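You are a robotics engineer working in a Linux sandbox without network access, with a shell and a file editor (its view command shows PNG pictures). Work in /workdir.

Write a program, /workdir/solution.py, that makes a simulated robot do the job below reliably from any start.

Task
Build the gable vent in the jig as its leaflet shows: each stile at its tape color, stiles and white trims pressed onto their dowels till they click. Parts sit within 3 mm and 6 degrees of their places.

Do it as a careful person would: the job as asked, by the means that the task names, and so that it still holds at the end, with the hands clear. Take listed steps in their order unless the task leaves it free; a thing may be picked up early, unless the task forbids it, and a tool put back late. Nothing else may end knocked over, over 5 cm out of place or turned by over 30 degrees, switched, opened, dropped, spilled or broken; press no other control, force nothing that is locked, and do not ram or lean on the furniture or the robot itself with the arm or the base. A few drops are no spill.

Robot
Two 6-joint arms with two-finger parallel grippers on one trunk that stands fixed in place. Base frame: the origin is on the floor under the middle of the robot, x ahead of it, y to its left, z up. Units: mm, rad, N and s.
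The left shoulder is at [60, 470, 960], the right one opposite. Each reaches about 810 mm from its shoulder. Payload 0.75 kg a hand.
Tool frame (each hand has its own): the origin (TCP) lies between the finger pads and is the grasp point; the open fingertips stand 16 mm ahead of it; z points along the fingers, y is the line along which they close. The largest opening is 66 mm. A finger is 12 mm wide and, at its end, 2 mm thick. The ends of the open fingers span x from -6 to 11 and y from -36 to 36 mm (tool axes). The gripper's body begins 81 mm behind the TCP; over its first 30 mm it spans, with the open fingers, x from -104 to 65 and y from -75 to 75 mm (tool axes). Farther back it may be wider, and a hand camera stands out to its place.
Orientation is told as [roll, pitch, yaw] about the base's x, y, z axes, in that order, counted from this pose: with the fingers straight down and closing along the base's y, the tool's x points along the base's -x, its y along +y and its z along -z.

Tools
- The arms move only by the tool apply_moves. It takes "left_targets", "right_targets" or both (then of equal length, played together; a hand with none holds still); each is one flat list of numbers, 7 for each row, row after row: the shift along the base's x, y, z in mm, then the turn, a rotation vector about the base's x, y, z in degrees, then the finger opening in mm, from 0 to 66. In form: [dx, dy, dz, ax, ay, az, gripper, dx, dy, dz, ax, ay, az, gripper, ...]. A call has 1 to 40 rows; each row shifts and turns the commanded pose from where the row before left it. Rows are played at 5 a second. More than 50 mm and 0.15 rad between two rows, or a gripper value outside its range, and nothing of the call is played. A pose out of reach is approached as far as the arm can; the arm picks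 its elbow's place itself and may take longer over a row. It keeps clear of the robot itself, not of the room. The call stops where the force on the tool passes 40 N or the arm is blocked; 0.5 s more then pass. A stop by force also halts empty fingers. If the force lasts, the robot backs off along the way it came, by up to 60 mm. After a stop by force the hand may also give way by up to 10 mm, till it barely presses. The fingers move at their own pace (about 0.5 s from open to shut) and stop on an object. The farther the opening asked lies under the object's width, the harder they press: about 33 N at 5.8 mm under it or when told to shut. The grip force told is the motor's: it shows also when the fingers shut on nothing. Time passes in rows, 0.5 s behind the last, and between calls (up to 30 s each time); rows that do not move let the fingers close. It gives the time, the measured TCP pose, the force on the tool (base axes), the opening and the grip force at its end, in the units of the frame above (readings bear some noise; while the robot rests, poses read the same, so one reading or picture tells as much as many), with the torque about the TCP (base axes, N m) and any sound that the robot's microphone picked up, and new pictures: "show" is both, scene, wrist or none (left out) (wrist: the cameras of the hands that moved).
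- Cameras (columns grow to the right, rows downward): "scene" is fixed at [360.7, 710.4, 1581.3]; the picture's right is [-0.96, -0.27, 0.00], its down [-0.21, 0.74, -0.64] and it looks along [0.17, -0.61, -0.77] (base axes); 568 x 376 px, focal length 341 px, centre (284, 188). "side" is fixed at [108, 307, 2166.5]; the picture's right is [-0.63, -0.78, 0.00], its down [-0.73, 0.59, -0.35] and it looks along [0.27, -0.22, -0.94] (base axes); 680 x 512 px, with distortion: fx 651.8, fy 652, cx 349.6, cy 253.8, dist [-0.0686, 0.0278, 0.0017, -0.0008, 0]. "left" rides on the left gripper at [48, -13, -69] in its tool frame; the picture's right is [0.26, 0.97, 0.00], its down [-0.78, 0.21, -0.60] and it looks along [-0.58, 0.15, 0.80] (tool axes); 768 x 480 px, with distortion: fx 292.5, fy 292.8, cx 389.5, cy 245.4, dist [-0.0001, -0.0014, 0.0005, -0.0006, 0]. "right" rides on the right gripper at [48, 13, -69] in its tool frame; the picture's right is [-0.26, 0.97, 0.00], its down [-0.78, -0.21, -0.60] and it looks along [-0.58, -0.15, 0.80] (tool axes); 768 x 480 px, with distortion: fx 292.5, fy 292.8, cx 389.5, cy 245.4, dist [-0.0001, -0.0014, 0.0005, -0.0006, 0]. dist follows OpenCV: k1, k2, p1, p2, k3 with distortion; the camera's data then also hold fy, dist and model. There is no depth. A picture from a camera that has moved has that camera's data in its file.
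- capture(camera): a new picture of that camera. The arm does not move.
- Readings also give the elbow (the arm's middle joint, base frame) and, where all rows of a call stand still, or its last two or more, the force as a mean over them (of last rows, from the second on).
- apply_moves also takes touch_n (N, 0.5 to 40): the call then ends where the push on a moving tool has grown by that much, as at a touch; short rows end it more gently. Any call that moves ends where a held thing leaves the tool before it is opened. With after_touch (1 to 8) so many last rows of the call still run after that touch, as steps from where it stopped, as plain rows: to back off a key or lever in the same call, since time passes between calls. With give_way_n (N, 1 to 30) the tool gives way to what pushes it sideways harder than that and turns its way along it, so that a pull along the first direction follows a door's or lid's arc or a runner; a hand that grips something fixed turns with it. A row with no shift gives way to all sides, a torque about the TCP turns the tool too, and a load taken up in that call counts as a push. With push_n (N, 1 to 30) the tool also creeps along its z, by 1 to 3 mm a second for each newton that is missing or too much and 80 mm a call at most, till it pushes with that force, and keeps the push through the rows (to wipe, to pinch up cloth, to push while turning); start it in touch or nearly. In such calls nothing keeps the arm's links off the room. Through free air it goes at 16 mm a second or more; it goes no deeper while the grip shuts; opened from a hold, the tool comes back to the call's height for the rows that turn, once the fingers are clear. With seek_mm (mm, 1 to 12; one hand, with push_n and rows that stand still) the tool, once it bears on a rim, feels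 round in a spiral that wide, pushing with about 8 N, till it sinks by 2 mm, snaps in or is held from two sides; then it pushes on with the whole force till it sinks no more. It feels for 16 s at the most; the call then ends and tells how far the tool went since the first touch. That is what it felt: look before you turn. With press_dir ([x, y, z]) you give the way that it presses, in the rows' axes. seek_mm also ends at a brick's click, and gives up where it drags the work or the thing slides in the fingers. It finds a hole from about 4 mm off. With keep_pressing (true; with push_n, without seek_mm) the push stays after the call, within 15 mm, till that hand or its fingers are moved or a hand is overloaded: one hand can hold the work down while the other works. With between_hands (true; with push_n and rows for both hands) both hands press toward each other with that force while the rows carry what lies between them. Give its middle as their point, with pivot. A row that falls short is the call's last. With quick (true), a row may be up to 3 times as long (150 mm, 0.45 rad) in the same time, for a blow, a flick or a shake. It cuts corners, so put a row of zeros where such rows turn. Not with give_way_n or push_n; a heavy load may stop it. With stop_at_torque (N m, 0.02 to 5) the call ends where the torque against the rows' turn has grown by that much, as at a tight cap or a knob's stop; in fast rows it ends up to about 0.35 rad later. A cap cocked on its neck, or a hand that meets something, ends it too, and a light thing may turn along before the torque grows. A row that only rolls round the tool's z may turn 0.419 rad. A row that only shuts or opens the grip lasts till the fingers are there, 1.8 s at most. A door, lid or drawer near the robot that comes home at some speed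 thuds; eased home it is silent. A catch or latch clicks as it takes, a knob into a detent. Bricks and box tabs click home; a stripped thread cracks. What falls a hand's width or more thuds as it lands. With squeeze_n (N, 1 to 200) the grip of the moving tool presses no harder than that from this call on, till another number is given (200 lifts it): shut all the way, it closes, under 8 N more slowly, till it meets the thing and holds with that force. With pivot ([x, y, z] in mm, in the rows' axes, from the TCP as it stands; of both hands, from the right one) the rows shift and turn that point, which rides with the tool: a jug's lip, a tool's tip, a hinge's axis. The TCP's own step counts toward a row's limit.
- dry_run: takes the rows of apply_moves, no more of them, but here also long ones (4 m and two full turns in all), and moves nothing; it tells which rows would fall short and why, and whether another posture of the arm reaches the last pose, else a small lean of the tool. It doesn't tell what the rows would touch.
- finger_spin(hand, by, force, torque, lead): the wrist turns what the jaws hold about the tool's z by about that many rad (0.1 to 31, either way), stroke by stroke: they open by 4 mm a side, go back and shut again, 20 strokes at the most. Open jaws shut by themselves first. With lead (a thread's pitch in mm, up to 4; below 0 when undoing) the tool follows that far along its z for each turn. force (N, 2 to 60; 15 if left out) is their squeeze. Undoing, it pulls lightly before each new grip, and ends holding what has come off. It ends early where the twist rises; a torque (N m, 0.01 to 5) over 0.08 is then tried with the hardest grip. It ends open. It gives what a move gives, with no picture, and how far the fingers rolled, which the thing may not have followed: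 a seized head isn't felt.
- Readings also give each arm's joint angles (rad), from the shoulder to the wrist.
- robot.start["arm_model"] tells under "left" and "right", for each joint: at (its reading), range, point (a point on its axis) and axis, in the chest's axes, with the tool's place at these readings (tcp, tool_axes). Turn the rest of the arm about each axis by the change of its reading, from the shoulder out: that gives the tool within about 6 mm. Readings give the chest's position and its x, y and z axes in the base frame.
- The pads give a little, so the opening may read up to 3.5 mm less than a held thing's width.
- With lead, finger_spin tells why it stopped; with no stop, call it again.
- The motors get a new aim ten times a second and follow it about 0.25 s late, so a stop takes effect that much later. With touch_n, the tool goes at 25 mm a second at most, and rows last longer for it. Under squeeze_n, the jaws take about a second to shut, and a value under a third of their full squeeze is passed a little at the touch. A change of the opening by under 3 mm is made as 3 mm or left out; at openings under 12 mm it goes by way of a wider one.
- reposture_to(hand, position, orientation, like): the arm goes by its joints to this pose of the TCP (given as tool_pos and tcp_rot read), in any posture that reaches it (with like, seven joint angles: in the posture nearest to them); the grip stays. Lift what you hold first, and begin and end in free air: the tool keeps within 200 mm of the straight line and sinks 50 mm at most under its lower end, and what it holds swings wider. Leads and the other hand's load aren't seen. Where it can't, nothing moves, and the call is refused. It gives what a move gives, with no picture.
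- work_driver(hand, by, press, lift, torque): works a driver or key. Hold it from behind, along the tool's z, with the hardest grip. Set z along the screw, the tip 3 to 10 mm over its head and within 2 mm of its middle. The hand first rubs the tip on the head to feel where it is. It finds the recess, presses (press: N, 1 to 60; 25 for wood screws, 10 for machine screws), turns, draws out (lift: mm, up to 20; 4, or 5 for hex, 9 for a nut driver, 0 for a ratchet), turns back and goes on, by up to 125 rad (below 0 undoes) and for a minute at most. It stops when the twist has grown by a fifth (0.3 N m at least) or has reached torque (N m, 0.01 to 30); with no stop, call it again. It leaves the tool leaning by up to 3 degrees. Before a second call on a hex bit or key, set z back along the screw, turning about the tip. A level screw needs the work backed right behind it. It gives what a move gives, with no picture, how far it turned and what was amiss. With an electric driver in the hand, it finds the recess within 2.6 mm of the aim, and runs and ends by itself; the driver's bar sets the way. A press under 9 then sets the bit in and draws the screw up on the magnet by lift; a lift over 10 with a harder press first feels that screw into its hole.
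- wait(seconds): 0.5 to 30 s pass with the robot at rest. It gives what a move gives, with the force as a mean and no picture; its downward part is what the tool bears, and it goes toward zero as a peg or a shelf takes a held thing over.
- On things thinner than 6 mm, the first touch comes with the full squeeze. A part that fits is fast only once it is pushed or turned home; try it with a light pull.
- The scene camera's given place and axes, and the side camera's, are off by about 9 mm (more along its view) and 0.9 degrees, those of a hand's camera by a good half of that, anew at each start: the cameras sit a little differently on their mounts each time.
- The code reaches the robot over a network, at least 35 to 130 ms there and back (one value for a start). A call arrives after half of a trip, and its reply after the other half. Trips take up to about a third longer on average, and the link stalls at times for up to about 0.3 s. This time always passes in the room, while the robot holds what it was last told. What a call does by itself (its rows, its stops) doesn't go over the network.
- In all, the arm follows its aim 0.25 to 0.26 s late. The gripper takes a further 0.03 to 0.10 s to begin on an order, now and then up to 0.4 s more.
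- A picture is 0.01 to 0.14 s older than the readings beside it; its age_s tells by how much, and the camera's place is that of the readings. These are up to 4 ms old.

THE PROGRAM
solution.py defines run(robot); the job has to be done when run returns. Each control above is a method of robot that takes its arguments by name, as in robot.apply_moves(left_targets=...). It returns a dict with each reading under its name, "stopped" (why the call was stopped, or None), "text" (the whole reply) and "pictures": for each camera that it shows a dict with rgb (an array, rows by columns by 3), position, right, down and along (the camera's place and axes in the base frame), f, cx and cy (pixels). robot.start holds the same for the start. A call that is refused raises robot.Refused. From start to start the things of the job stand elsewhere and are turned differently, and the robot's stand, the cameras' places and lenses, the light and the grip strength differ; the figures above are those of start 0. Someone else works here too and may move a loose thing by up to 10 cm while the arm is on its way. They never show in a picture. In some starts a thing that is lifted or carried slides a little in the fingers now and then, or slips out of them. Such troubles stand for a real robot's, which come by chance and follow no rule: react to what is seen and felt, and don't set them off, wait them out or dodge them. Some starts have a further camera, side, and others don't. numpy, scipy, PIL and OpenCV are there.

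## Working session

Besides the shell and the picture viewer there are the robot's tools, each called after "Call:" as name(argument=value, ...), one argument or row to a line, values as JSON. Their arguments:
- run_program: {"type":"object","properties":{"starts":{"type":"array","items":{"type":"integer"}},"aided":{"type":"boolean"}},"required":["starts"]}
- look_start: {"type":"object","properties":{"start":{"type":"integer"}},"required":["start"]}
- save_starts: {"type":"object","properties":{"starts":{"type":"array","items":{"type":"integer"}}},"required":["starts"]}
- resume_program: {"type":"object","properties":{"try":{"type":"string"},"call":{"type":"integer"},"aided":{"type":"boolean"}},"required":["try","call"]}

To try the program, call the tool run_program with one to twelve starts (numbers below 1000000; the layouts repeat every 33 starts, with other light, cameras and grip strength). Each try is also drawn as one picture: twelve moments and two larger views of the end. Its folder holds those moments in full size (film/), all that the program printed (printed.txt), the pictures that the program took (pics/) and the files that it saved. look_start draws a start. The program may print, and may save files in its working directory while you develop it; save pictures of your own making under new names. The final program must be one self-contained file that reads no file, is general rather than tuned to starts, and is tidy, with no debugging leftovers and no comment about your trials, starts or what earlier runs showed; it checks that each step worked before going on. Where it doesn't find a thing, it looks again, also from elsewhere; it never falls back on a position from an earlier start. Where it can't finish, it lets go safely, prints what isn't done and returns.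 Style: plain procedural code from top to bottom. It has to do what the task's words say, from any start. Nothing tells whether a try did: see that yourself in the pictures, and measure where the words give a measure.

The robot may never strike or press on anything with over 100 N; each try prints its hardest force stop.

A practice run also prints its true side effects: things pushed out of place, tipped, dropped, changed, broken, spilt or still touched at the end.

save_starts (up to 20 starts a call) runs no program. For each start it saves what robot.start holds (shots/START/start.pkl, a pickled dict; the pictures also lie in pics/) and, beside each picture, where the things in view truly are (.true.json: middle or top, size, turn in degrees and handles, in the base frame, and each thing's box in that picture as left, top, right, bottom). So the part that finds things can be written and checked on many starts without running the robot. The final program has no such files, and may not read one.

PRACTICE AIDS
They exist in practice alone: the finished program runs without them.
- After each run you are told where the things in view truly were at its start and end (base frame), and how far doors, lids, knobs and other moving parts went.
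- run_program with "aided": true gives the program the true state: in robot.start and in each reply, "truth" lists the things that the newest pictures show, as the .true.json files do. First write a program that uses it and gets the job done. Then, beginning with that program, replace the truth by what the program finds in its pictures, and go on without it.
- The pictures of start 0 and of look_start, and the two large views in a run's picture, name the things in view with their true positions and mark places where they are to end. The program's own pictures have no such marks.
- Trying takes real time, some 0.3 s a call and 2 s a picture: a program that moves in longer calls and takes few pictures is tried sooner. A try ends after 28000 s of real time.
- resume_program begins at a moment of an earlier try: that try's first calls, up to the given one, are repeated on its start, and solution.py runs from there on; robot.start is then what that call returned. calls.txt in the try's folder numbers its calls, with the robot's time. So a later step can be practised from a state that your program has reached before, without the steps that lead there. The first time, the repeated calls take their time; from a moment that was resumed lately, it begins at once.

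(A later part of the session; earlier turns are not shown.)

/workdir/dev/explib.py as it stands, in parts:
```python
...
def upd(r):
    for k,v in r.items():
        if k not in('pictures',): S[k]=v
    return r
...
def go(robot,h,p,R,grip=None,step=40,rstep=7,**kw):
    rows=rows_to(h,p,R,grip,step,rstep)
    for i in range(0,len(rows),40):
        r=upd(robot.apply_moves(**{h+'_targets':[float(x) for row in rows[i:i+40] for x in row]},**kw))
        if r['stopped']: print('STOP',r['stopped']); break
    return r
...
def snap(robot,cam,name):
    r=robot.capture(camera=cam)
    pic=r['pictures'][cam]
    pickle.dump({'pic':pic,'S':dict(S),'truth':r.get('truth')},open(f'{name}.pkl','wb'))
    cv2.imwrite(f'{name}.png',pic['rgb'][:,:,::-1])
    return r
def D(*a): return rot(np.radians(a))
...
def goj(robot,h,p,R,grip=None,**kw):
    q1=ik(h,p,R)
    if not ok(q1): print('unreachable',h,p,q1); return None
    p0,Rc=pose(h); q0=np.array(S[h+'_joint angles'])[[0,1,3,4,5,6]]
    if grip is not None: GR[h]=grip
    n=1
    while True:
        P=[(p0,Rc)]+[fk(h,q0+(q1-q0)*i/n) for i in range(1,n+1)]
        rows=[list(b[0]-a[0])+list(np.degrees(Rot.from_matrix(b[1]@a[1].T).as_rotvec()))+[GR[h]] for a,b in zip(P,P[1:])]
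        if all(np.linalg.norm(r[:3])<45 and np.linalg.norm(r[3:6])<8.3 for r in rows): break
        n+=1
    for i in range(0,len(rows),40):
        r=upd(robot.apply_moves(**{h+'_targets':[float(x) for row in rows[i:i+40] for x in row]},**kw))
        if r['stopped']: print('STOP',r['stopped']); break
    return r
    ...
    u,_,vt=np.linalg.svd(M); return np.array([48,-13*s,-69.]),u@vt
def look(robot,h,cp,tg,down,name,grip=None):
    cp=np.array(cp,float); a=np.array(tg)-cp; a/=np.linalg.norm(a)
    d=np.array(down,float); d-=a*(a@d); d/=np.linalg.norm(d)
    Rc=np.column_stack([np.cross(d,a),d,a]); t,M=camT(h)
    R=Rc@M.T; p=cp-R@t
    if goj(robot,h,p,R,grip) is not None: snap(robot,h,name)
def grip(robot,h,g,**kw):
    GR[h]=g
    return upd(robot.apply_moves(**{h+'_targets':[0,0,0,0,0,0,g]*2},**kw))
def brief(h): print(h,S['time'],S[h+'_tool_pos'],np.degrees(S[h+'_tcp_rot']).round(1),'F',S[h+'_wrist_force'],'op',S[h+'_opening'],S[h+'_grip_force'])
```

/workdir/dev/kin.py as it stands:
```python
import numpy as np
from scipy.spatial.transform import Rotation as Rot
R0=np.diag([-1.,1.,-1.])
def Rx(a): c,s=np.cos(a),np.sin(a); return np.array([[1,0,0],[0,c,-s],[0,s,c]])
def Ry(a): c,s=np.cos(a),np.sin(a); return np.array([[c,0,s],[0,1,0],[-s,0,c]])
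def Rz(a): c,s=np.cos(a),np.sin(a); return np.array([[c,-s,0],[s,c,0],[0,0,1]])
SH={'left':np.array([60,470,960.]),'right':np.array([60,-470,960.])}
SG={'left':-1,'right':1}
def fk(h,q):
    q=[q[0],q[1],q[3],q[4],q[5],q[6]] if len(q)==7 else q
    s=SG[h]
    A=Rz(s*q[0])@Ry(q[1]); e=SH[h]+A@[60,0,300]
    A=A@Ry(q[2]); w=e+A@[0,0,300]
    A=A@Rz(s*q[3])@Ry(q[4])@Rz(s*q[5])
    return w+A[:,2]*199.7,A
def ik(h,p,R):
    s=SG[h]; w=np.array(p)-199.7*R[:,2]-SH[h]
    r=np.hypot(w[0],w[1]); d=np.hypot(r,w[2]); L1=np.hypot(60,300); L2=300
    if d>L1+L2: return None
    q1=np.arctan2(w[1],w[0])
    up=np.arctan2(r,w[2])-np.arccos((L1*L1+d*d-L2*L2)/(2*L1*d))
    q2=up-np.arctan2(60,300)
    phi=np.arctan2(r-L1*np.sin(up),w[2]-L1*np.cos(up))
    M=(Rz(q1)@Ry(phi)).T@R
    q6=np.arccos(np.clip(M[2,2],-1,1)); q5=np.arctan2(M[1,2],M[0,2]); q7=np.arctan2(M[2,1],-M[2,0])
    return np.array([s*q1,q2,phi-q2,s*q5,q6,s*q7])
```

```bash
cd /workdir; cat > dev/mont.py <<'EOF'
import cv2,numpy as np,sys
# usage: mont.py out cols scale files...
out,cols,sc=sys.argv[1],int(sys.argv[2]),float(sys.argv[3])
ims=[]
for f in sys.argv[4:]:
    im=cv2.imread(f); im=cv2.resize(im,(int(768*sc),int(480*sc)),interpolation=cv2.INTER_AREA if sc<1 else cv2.INTER_CUBIC)
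    cv2.putText(im,f.split('/')[-1][:-4],(4,14),0,0.5,(0,255,255),1); ims.append(im)
while len(ims)%cols: ims.append(np.zeros_like(ims[0]))
cv2.imwrite(out,np.vstack([np.hstack(ims[i:i+cols]) for i in range(0,len(ims),cols)]))
EOF
cd runs/005_start7; python3 ../../dev/mont.py ../../tmp/a.png 2 1 f1.png f2.png st1.png g3.png in1.png in3.png
```

```text
(no output)
```

View /workdir/tmp/a.png

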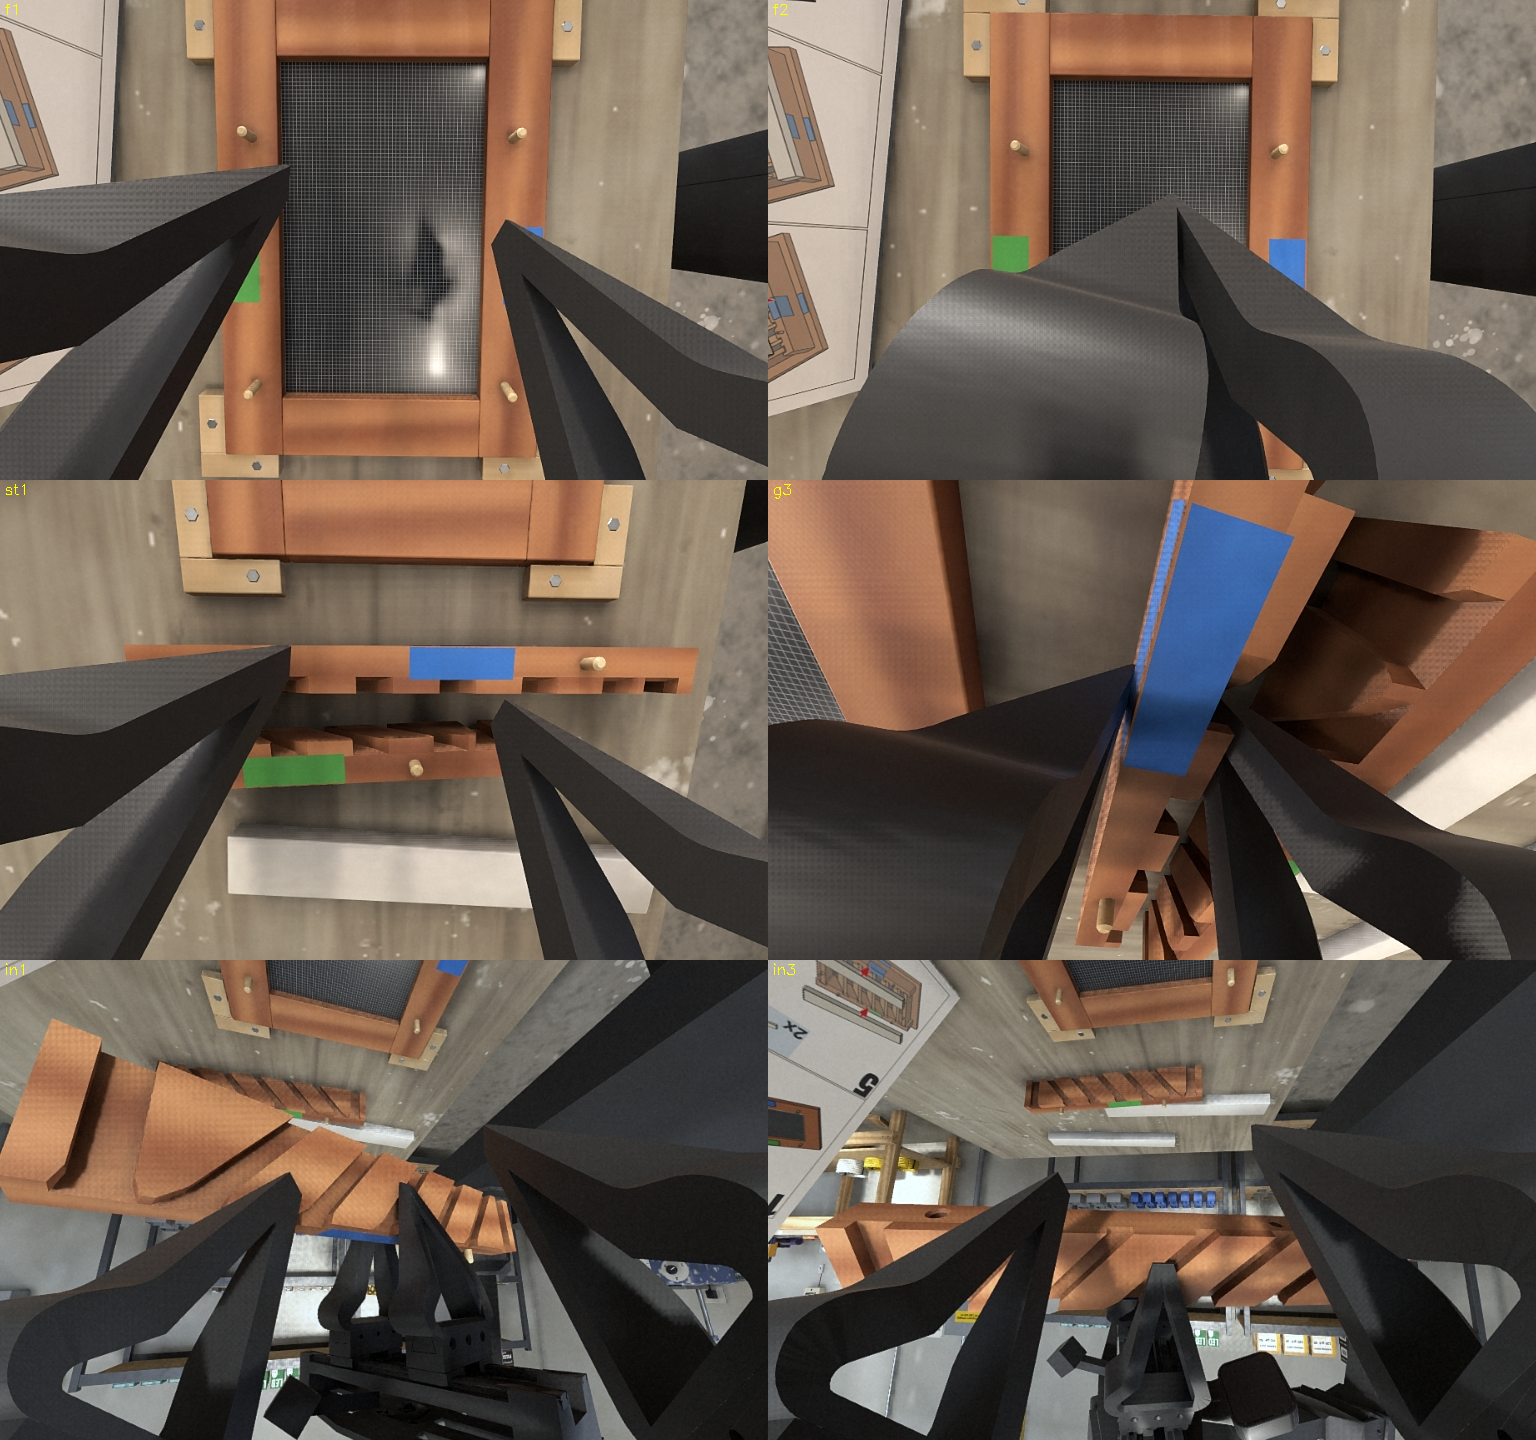

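```bash
cd /workdir; python3 - <<'EOF'
s=open('dev/explib.py').read()
s=s.replace("def look(robot,h,cp,tg,down,name,grip=None):","def look(robot,h,cp,tg,down,name,grip=None,up=0):")
s=s.replace("Rc=np.column_stack([np.cross(d,a),d,a]);","Rc=np.column_stack([np.cross(d,a),d,a])@Rx(-np.radians(up));")
s=s.replace("    if goj(robot,h,p,R,grip) is not None: snap(robot,h,name)","    if goj(robot,h,p,R,grip) is not None: snap(robot,h,name)")
s=s.replace("    n=1\n    while True:","    if np.abs(q1-q0).max()>3.5: print('big swing',q0,q1)\n    n=1\n    while True:")
open('dev/explib.py','w').write(s)
EOF
cat > dev/exp3.py <<'EOF'
def run(robot):
    upd(robot.start)
    goj(robot,'right',[300,-300,1000],D(0,0,60))
    h='left'
    for name,p,yaw,z,op in [('green',[508,288],2,778,45),('long',[401,371],-4,757,60)]:
        goj(robot,h,p+[880],D(0,0,yaw),grip=op)
        go(robot,h,p+[z+20],D(0,0,yaw)); go(robot,h,p+[z],D(0,0,yaw))
        grip(robot,h,0); brief(h); snap(robot,h,name+'_held')
        go(robot,h,p+[900],D(0,0,yaw))
        goj(robot,h,[400,120,1000],D(0,0,0)); brief(h)
        if name=='green':
            look(robot,'right',[400,-60,990],[400,109,985],[0,0,1],name+'1',up=25)
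            look(robot,'right',[330,0,985],[330,109,985],[0,0,1],name+'2',up=25)
            look(robot,'right',[470,0,985],[470,109,985],[0,0,1],name+'3',up=25)
            goj(robot,'right',[400,-40,985],D(0,-80,90))
            go(robot,h,[400,120,1000],D(25,0,0)); brief(h)
            look(robot,'right',[400,-60,1000],[400,109,985],[0,0,1],name+'4',up=25)
        goj(robot,'right',[400,-40,985],D(0,-80,90))
        go(robot,h,[400,120,1000],D(-60,0,0)); brief(h)
        look(robot,'right',[400,-70,960],[400,100,985],[0,0,1],name+'5',up=25)
        look(robot,'right',[330,-10,960],[330,100,985],[0,0,1],name+'6',up=25)
        look(robot,'right',[470,-10,960],[470,100,985],[0,0,1],name+'7',up=25)
        goj(robot,'right',[400,-100,985],D(0,-80,90))
        go(robot,h,[400,120,1000],D(0,0,0))
        goj(robot,h,p+[880],D(0,0,yaw))
        go(robot,h,p+[z+20],D(0,0,yaw)); go(robot,h,p+[z],D(0,0,yaw),touch_n=8)
        grip(robot,h,op); go(robot,h,p+[880],D(0,0,yaw))
    goj(robot,'left',[400,200,1000],D(0,0,0))
    h='right'
    goj(robot,h,[400,-300,1000],D(0,0,0))
    for name,p,yaw,z,op in [('short',[432,-420],-4,757,60),('end',[515,-239],89,780,26)]:
        goj(robot,h,p+[880],D(0,0,yaw),grip=op)
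        go(robot,h,p+[z+40],D(0,0,yaw));snap(robot,h,name+'_pre'); go(robot,h,p+[z],D(0,0,yaw))
        grip(robot,h,0); brief(h); snap(robot,h,name+'_held')
        go(robot,h,p+[900],D(0,0,yaw))
        goj(robot,h,[400,-120,1000],D(0,0,0)); brief(h)
        goj(robot,'left',[400,100,985],D(0,0,-90))
        if name=='end': look(robot,'left',[400,10,985],[400,-114,990],[0,0,1],name+'1',up=25)
        go(robot,h,[400,-120,1000],D(60,0,0)); brief(h)
        look(robot,'left',[400,10,960],[400,-110,995],[0,0,1],name+'5',up=25)
        goj(robot,'left',[400,100,985],D(0,-80,-90))
        go(robot,h,[400,-120,1000],D(0,0,0))
        if name=='end': break
        goj(robot,h,p+[880],D(0,0,yaw))
        go(robot,h,p+[z+20],D(0,0,yaw)); go(robot,h,p+[z],D(0,0,yaw),touch_n=8)
        grip(robot,h,op); go(robot,h,p+[880],D(0,0,yaw))
EOF
cat dev/kin.py dev/explib.py dev/exp3.py > solution.py
```

```text
(no output)
```

Call:
run_program(
  starts=[7],
  aided=true,
)

```text
start 7: the program ran to its end; ended at 131 s after 92 calls; force stops 0; side effects: gv end1 is still touched; picture: runs/006_start7/film.png
truly, at the start (base frame, mm): end board middle [481.0, -238.0, 773.0], turned -91.0 degrees; end board middle [515.0, -239.0, 773.0], turned -91.0 degrees; cedar slat middle [311.0, -236.0, 770.0], turned -91.0 degrees; cedar slat middle [345.0, -236.0, 770.0], turned -91.0 degrees; cedar slat middle [379.0, -237.0, 770.0], turned -91.0 degrees; cedar slat middle [413.0, -237.0, 770.0], turned -91.0 degrees; cedar slat middle [447.0, -238.0, 770.0], turned -91.0 degrees; blue taped stile middle [426.0, 241.0, 767.0], turned 0.0 degrees; green taped stile middle [508.0, 288.0, 767.0], turned 2.0 degrees; long trim middle [401.0, 371.0, 749.0], turned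 -4.0 degrees; long trim middle [568.0, 501.0, 749.0], turned -8.0 degrees; short trim middle [432.0, -420.0, 749.0], turned 176.0 degrees; short trim middle [615.0, -391.0, 749.0], turned -1.0 degrees; slat rack middle [413.0, -237.0, 750.0], turned -91.0 degrees; screen frame middle [430.0, 30.0, 753.0], turned -90.0 degrees; gable vent leaflet middle [698.0, -88.0, 873.0], turned -96.0 degrees
truly, at the end (base frame, mm): end board middle [472.0, -240.0, 773.0], turned -92.0 degrees; end board middle [397.0, -119.0, 999.0], turned 179.0 degrees; cedar slat middle [303.0, -236.0, 770.0], turned -92.0 degrees; cedar slat middle [337.0, -237.0, 770.0], turned -92.0 degrees; cedar slat middle [371.0, -237.0, 770.0], turned -92.0 degrees; cedar slat middle [405.0, -238.0, 770.0], turned -92.0 degrees; cedar slat middle [439.0, -239.0, 770.0], turned -92.0 degrees; blue taped stile middle [426.0, 240.0, 767.0], turned 0.0 degrees; green taped stile middle [508.0, 288.0, 767.0], turned 2.0 degrees; long trim middle [404.0, 371.0, 749.0], turned -5.0 degrees; long trim middle [568.0, 501.0, 749.0], turned -8.0 degrees; short trim middle [426.0, -420.0, 749.0], turned 175.0 degrees; short trim middle [615.0, -391.0, 749.0], turned -1.0 degrees; screen frame middle [430.0, 30.0, 753.0], turned -90.0 degrees; slat rack middle [405.0, -238.0, 750.0], turned -92.0 degrees; gable vent leaflet middle [698.0, -88.0, 873.0], turned -96.0 degrees
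left 7.4 [504.1, 289.2, 775.6] [0.  0.5 2. ] F [-2.9, 2.7, 1.5] op 21.1 33.4
left 10.6 [405.1, 118.1, 997.6] [ 1.  -0.6 -0.7] F [0.1, -0.5, -2.7] op 21.1 32.7
left 20.1 [401.3, 122.3, 1011.7] [23.5 -0.5 -0.5] F [-3.3, 5.4, -2.3] op 21.1 33.3
left 25.6 [398.4, 119.1, 998.1] [-59.4   0.6   0.8] F [1.5, -0.5, -0.4] op 21.1 32.2
left 45.7 [397.8, 367.5, 756.3] [ 0.   0.1 -4.1] F [-2.2, 0.6, 5.2] op 39.0 32.9
left 49.2 [403.6, 119.7, 1003.8] [ 0.6 -1.2 -0.2] F [-2.6, 2.7, -1.4] op 39.0 33.2
left 52.5 [401.8, 118.7, 993.3] [-59.5   1.1   0.8] F [1.3, -0.5, -0.8] op 39.0 32.9
right 79.7 [432.6, -412.5, 757.0] [-0.1 -0.3 -3.3] F [-1.3, 1.2, 6.3] op 39.0 33.0
right 83.4 [401.5, -121.4, 1004.6] [-0.4 -1.1  0.1] F [-2.8, -3.6, -1.5] op 39.0 32.8
right 88.5 [401.7, -120.4, 1000.0] [59.8  0.4 -0.8] F [1.8, 0.9, 1.0] op 39.0 33.4
right 111.1 [512.8, -241.0, 778.6] [-0.3  0.2 89. ] F [-0.7, 0.0, 2.7] op 10.9 33.1
right 115.4 [403.8, -117.3, 1004.0] [-4.6  0.6  0.5] F [-0.8, -1.0, -2.2] op 10.9 32.8
right 125.7 [391.3, -111.1, 1004.3] [60.3 -1.3 -0.2] F [1.6, -1.1, -3.2] op 10.9 32.5
```

```bash
cd /workdir/runs/006_start7; python3 -c "
import cv2,numpy as np
n=['green1','green2','green3','green5','green6','long5','long6','short5','end1','end5']
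ims=[cv2.imread(f'{s}.png')[:260] for s in n]
for i,s in zip(ims,n): cv2.putText(i,s,(4,14),0,0.5,(0,255,255),1)
cv2.imwrite('/workdir/tmp/a.png',np.vstack([np.hstack(ims[i:i+2]) for i in range(0,10,2)]))"
```

```text
(no output)
```

View /workdir/tmp/a.png

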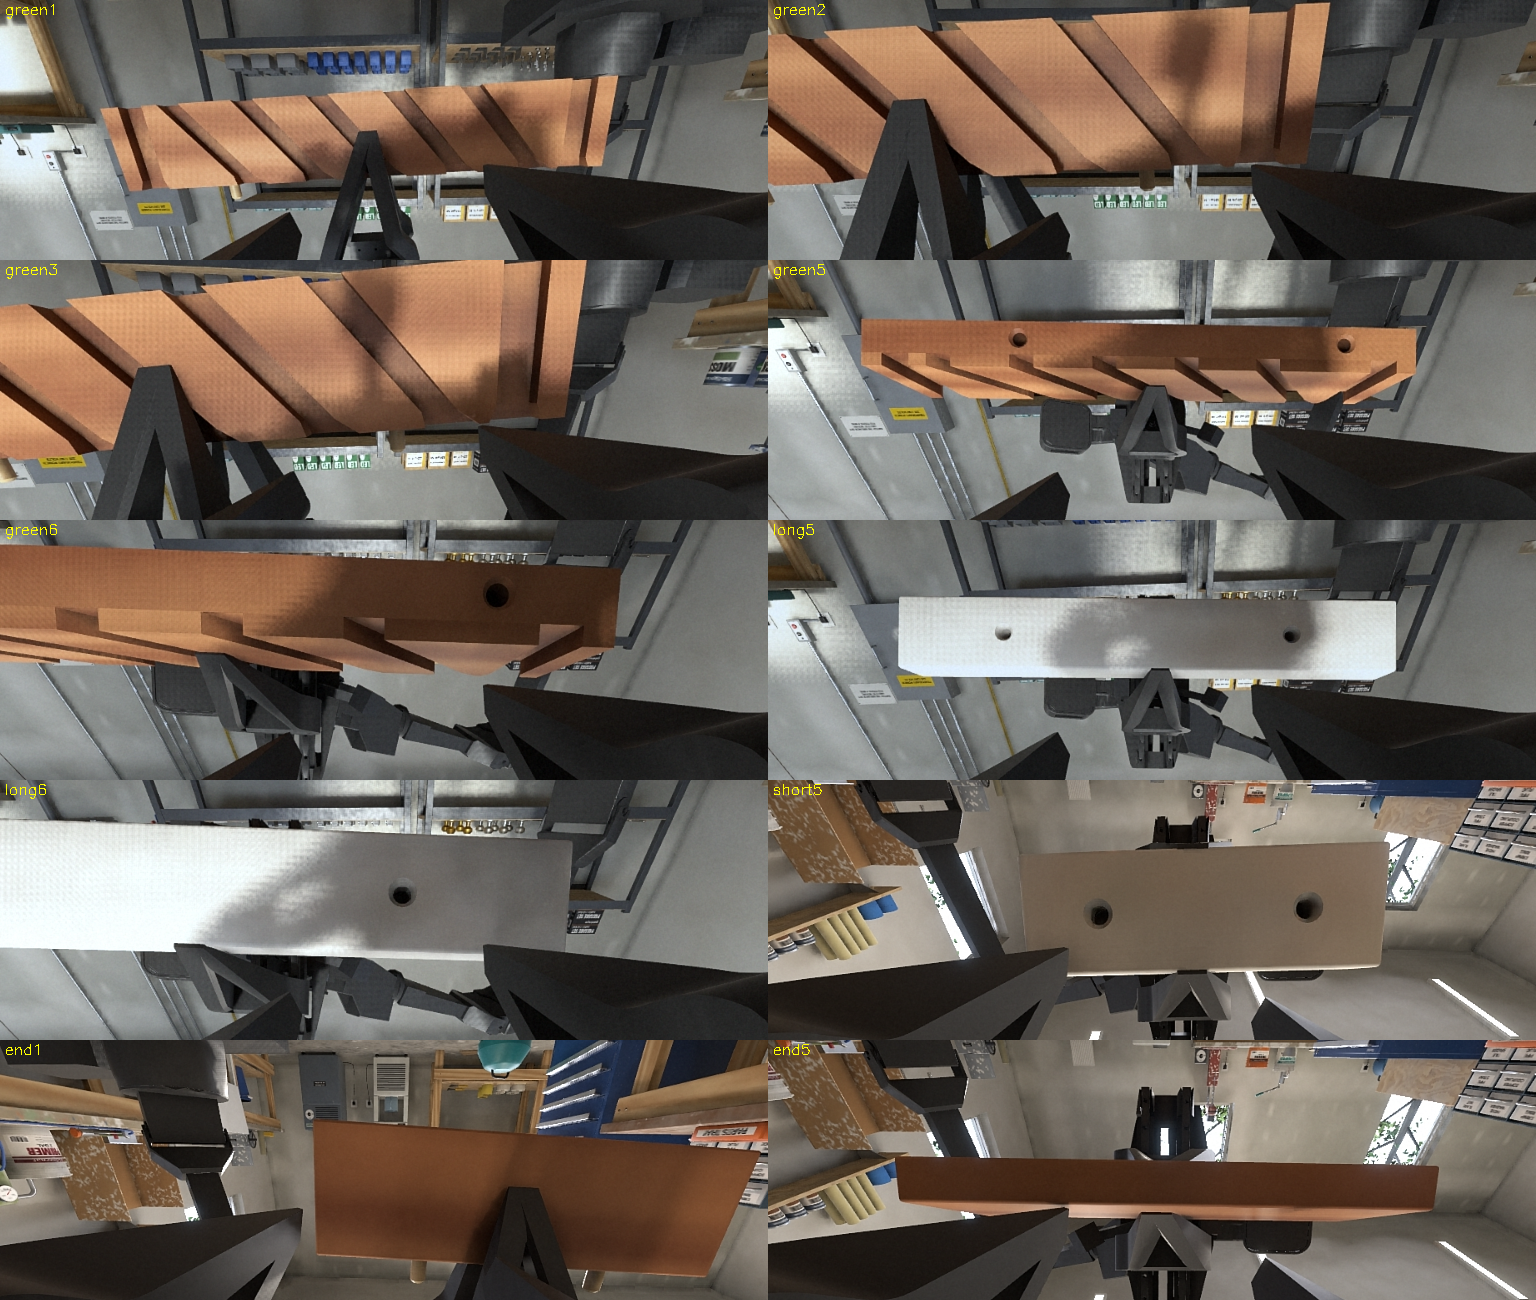

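```bash
cd /workdir; cat > dev/meas.py <<'EOF'
import numpy as np,cv2,pickle
from scipy.optimize import least_squares
from scipy.spatial.transform import Rotation as Rot
def load(f):
    d=pickle.load(open(f,'rb')); return d['pic']
def K(p): return np.array([[p['f'],0,p['cx']],[0,p.get('fy',p['f']),p['cy']],[0,0,1]]),np.array(p.get('dist',np.zeros(5)),float)
def pnp(p,obj,img):
    k,d=K(p); ok,r,t=cv2.solvePnP(np.array(obj,float),np.array(img,float),k,d,flags=cv2.SOLVEPNP_SQPNP)
    r,t=cv2.solvePnPRefineLM(np.array(obj,float),np.array(img,float),k,d,r,t)
    e=cv2.projectPoints(np.array(obj,float),r,t,k,d)[0][:,0]-img
    return r,t,e
def rect(p,r,t,o,u,v,ur,vr,s=5,grid=10):
    k,d=K(p); U,V=np.meshgrid(np.arange(ur[0],ur[1],1/s),np.arange(vr[1],vr[0],-1/s))
    X=np.array(o)+U[...,None]*u+V[...,None]*v
    uv=cv2.projectPoints(X.reshape(-1,3).astype(float),r,t,k,d)[0].reshape(U.shape+(2,)).astype(np.float32)
    im=cv2.remap(p['rgb'][:,:,::-1],uv[...,0],uv[...,1],cv2.INTER_CUBIC)
    for a in range(int(np.ceil(ur[0]/grid))*grid,ur[1],grid):
        x=int(round((a-ur[0])*s)); cv2.putText(im,str(a),(x-8,10),0,0.35,(0,255,255),1)
        for b in range(int(np.ceil(vr[0]/grid))*grid,vr[1],grid):
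            y=int(round((vr[1]-b)*s)); cv2.circle(im,(x,y),1,(255,255,0),-1)
    for b in range(int(np.ceil(vr[0]/grid))*grid,vr[1],grid): cv2.putText(im,str(b),(0,int((vr[1]-b)*s)+4),0,0.35,(0,255,255),1)
    return im
EOF
cat > tmp/m1.py <<'EOF'
import sys; sys.path.insert(0,'dev'); from meas import *
R='runs/006_start7/'
p=load(R+'green1.pkl'); print({k:v for k,v in p.items() if k!='rgb'})
img=np.array([(101,108.5),(617.5,75.5),(602,165),(131,191)],float)
for H in (42,43,44,45,46):
    r,t,e=pnp(p,[(135,-11,0),(-135,-11,0),(-135,-11,H),(135,-11,H)],img); print(H,np.abs(e).max(),t.ravel())
r,t,e=pnp(p,[(135,-11,0),(-135,-11,0),(-135,-11,44),(135,-11,44)],img)
a=rect(p,r,t,(0,-11,0),np.array([1,0,0]),np.array([0,0,1]),(-145,145),(-8,60))
p=load(R+'green5.pkl')
img=np.array([(95,58.5),(649,69.5),(648,105),(94,103)],float)
r,t,e=pnp(p,[(135,11,0),(-135,11,0),(-135,-11,0),(135,-11,0)],img); print(e,t.ravel())
b=rect(p,r,t,(0,0,0),np.array([1,0,0]),np.array([0,1,0]),(-145,145),(-20,20))
p=load(R+'long5.pkl')
img=np.array([(131,77),(628,81),(628,150),(131,148)],float)
r,t,e=pnp(p,[(139,20,0),(-139,20,0),(-139,-20,0),(139,-20,0)],img); print(e,t.ravel())
c=rect(p,r,t,(0,0,0),np.array([1,0,0]),np.array([0,1,0]),(-145,145),(-25,25))
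p=load('runs/005_start7/f1.pkl')
img=np.array([(277.5,57),(490.5,57),(479.5,396),(283.5,396)],float)
p=load('runs/005_start7/st1.pkl')
cv2.imwrite('tmp/a.png',np.vstack([a,b,c]))
EOF
python3 tmp/m1.py
```

```text
{'position': array([397. , -60.6, 983.6]), 'right': array([-1.    ,  0.0018,  0.0051]), 'down': array([ 0.004 , -0.3865,  0.9223]), 'along': array([0.0037, 0.9223, 0.3865]), 'f': 292.5, 'cx': 389.5, 'cy': 245.4, 'fy': 292.8, 'dist': array([-0.0001, -0.0014,  0.0005, -0.0006,  0.    ]), 'model': 'radial', 'age_s': 0.089}
42 2.052962785741073 [-19.49604255 -82.41104409 161.85863605]
43 0.9872503625512081 [-18.93567392 -82.91873872 162.06022409]
44 0.44108011286346027 [-18.48211347 -83.41444603 162.25386238]
45 1.2503730147975602 [-18.11034409 -83.90232672 162.44602534]
46 2.311539143848478 [-17.80218939 -84.38529936 162.64113572]
[[ 0.3160495  -1.13115234]
 [-2.41705437 -2.59005359]
 [ 2.08315428  2.73344155]
 [-0.04018894  0.97572167]] [  0.39289843 -78.77538042 142.46663446]
[[ 0.35902183 -0.57012495]
 [-0.44127509 -0.6021364 ]
 [ 0.26942979  0.61094783]
 [-0.19228756  0.55835421]] [ -3.61569998 -73.57503302 163.45264304]
```

View /workdir/tmp/a.png

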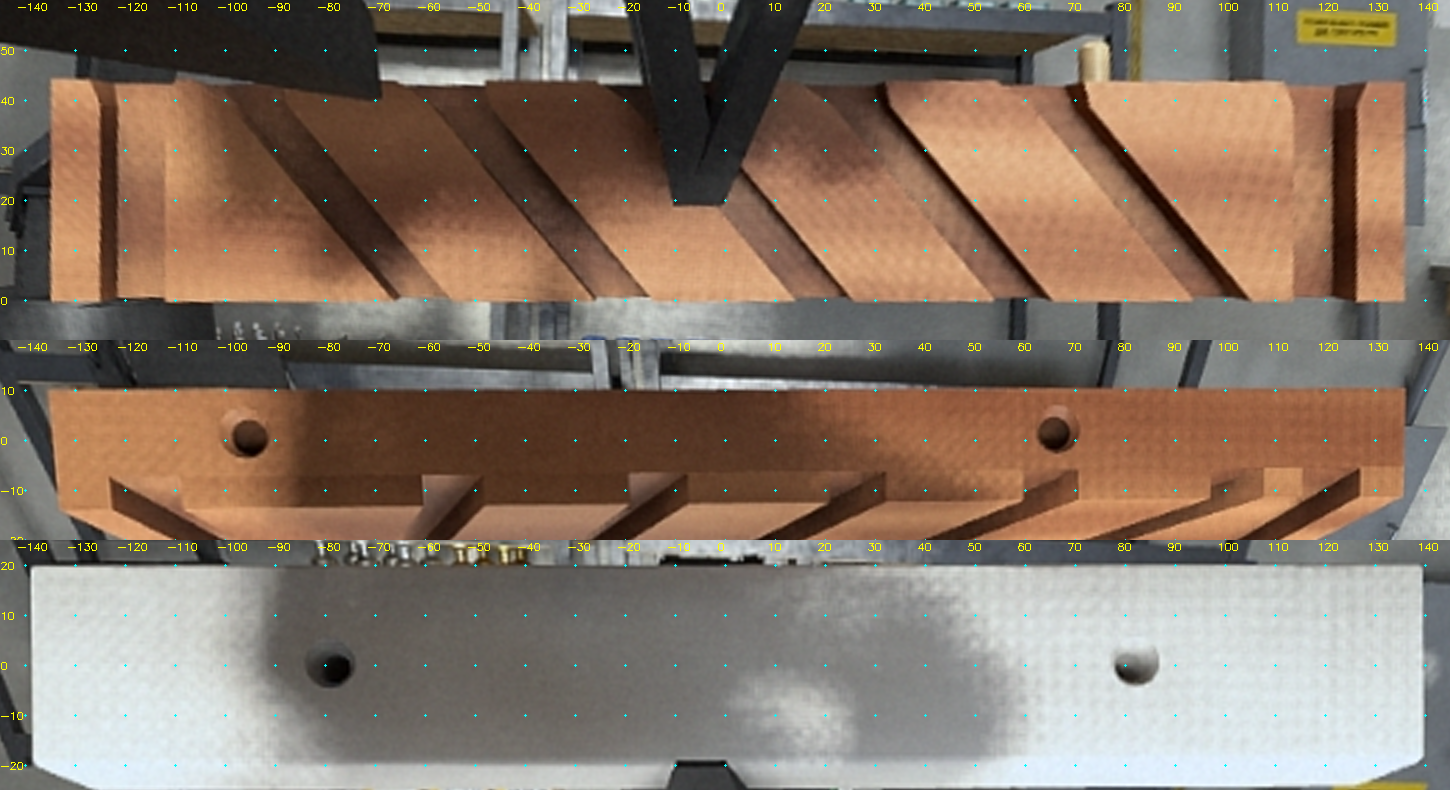

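```bash
cd /workdir
cd runs/005_start7; python3 ../../dev/mont.py ../../tmp/a.png 2 1 f3.png f5.png ../006_start7/end_pre.png ../006_start7/end_held.png; ls
```

```text
calls.txt
f1.pkl
f1.png
f2.pkl
f2.png
f3.pkl
f3.png
f5.pkl
f5.png
film
film.png
g0.pkl
g0.png
g1.pkl
g1.png
g2.pkl
g2.png
g3.pkl
g3.png
g4.pkl
g4.png
g5.pkl
g5.png
g6.pkl
g6.png
in1.pkl
in1.png
in2.pkl
in2.png
in3.pkl
in3.png
in4.pkl
in4.png
pics
printed.txt
solution.py
st1.pkl
st1.png
st2.pkl
st2.png
```

View /workdir/tmp/a.png

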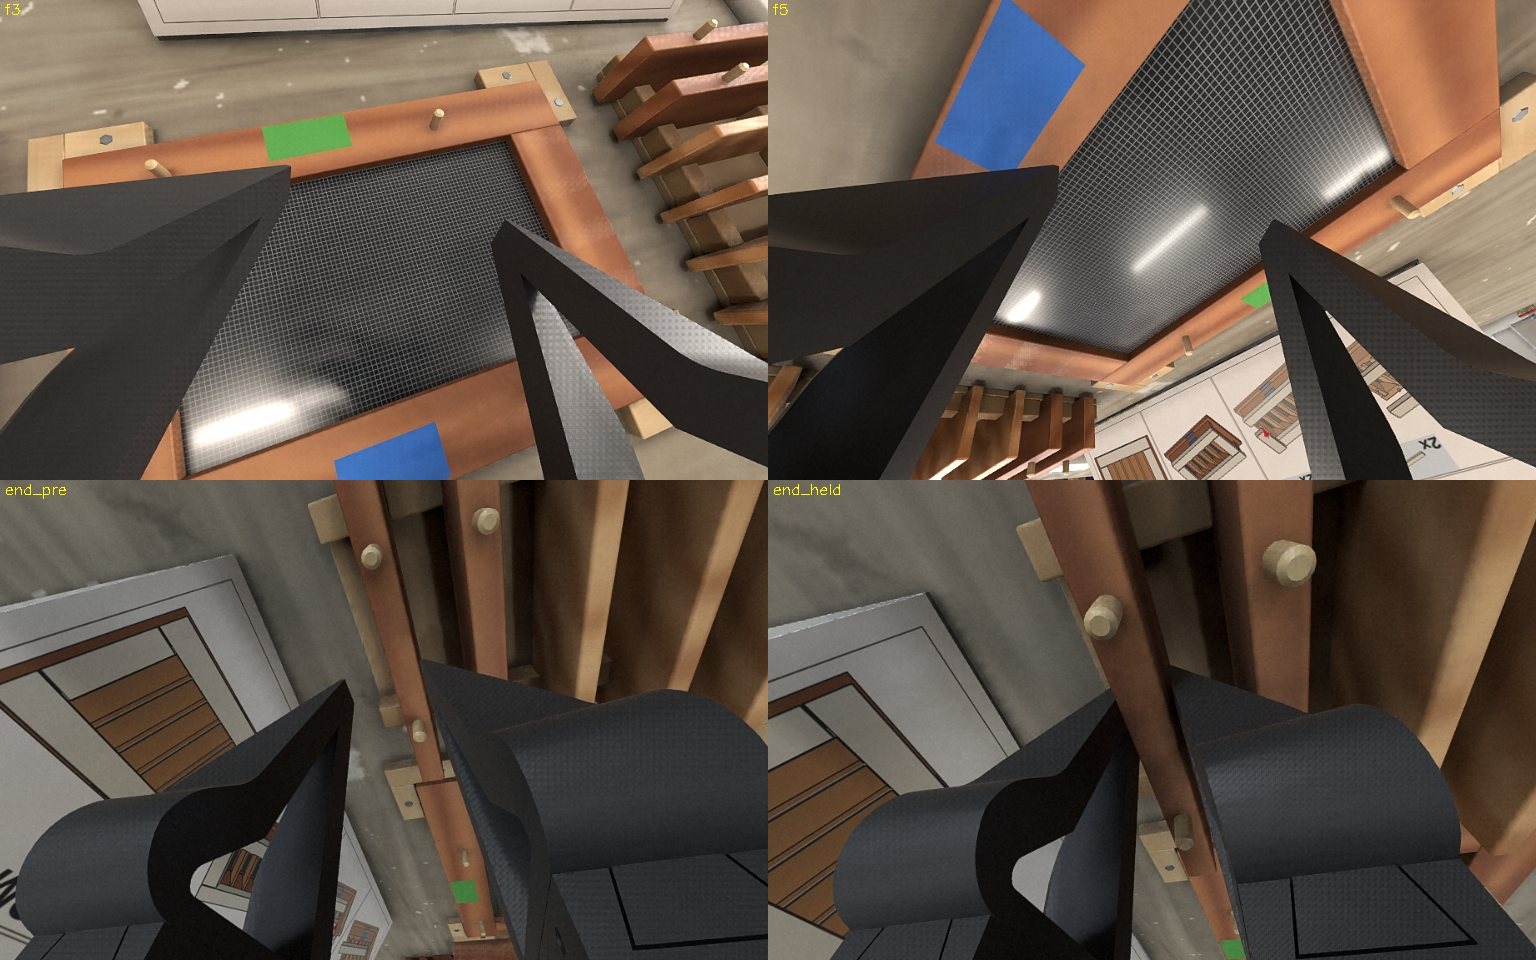

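```bash
cd /workdir; cat > tmp/m2.py <<'EOF'
import sys; sys.path.insert(0,'dev'); from meas import *
R='runs/005_start7/'
p=load(R+'f1.pkl')
# frame local: x -> base -y (picture up), y -> base +x (picture left)
img=np.array([(277.5,56.5),(490.5,57),(479.5,399),(283.5,398),(226,452),(538,458)],float)
k,d=K(p)
def res(x):
    a,b=x[6:8]
    obj=np.array([(a,b,0),(a,-b,0),(-a,-b,0),(-a,b,0),(-150,105,0),(-150,-105,0)],float)
    return (cv2.projectPoints(obj,x[:3],x[3:6],k,d)[0][:,0]-img).ravel()
r,t,e=pnp(p,[(110,65,0),(110,-65,0),(-110,-65,0),(-110,65,0)],img[:4])
s=least_squares(res,np.r_[r.ravel(),t.ravel(),110,65]); print(s.x,s.fun.round(1))
a=rect(p,s.x[:3],s.x[3:6],(0,0,0),np.array([1,0,0]),np.array([0,1,0]),(-175,175),(-130,130),s=3)
p=load(R+'st1.pkl')
img=np.array([(125.5,165),(698.5,169),(691,214)],float)
p=load('runs/004_start0/rack2.pkl')
cv2.imwrite('tmp/a.png',a)
import json
for s in range(0,33):
    d=pickle.load(open(f'shots/{s}/start.pkl','rb')); out=''
    for c in ('left','right'):
        im=d['pictures'][c]['rgb'].astype(float)+4; im=cv2.GaussianBlur(im,(0,0),1.5)
        L=im.mean(2); u=np.log(im[...,0]/im[...,1]); v=np.log(im[...,1]/im[...,2])
        m=(L>70)&(L<230); m[200:]=False
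        u0,v0=np.median(u[m]),np.median(v[m]); w=(L>50)&(u>u0+.25)
        out+=f' {c} L{np.median(L[m]):.0f} u{u0:.2f} v{v0:.2f} wood {np.median(u[w]):.2f} {np.median(v[w]):.2f} |'
    if s%2==0: print(s,out)
EOF
python3 tmp/m2.py
```

```text
[-2.20361044e+00  2.18542393e+00  8.40954879e-02 -4.51223797e+00
 -7.62796873e+00  1.88254606e+02  1.09703655e+02  6.57724279e+01] [ 0.4 -0.2 -0.5 -0.4  0.7  0.6 -0.3 -1.2  0.7  1.1 -1.1  0.2]
0  left L121 u0.04 v0.11 wood 0.38 0.36 | right L130 u0.11 v0.15 wood 0.45 0.42 |
2  left L129 u0.11 v0.21 wood 0.43 0.42 | right L153 u0.08 v0.20 wood 0.40 0.45 |
4  left L113 u0.10 v0.14 wood 0.42 0.38 | right L158 u0.09 v0.14 wood 0.35 0.52 |
6  left L125 u0.09 v0.15 wood 0.41 0.37 | right L145 u0.10 v0.18 wood 0.43 0.41 |
8  left L106 u0.10 v0.21 wood 0.42 0.41 | right L121 u0.05 v0.16 wood 0.40 0.39 |
10  left L128 u0.04 v0.15 wood 0.36 0.34 | right L141 u0.04 v0.13 wood 0.37 0.37 |
12  left L107 u0.13 v0.17 wood 0.45 0.37 | right L127 u0.09 v0.15 wood 0.42 0.37 |
14  left L120 u0.14 v0.19 wood 0.46 0.40 | right L114 u0.10 v0.14 wood 0.43 0.40 |
16  left L126 u0.07 v0.13 wood 0.39 0.35 | right L135 u0.05 v0.13 wood 0.38 0.40 |
18  left L109 u0.11 v0.21 wood 0.43 0.41 | right L137 u0.17 v0.23 wood 0.50 0.49 |
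20  left L121 u0.09 v0.19 wood 0.40 0.39 | right L130 u0.06 v0.14 wood 0.39 0.38 |
22  left L108 u0.10 v0.15 wood 0.42 0.35 | right L116 u0.08 v0.10 wood 0.42 0.37 |
24  left L112 u0.13 v0.24 wood 0.45 0.44 | right L150 u0.11 v0.25 wood 0.44 0.47 |
26  left L130 u0.07 v0.17 wood 0.40 0.41 | right L135 u0.07 v0.13 wood 0.40 0.40 |
28  left L113 u0.06 v0.13 wood 0.38 0.32 | right L121 u0.10 v0.17 wood 0.44 0.40 |
30  left L115 u0.09 v0.15 wood 0.42 0.41 | right L156 u0.08 v0.14 wood 0.34 0.53 |
32  left L106 u0.09 v0.19 wood 0.42 0.39 | right L116 u0.05 v0.13 wood 0.38 0.36 |
```

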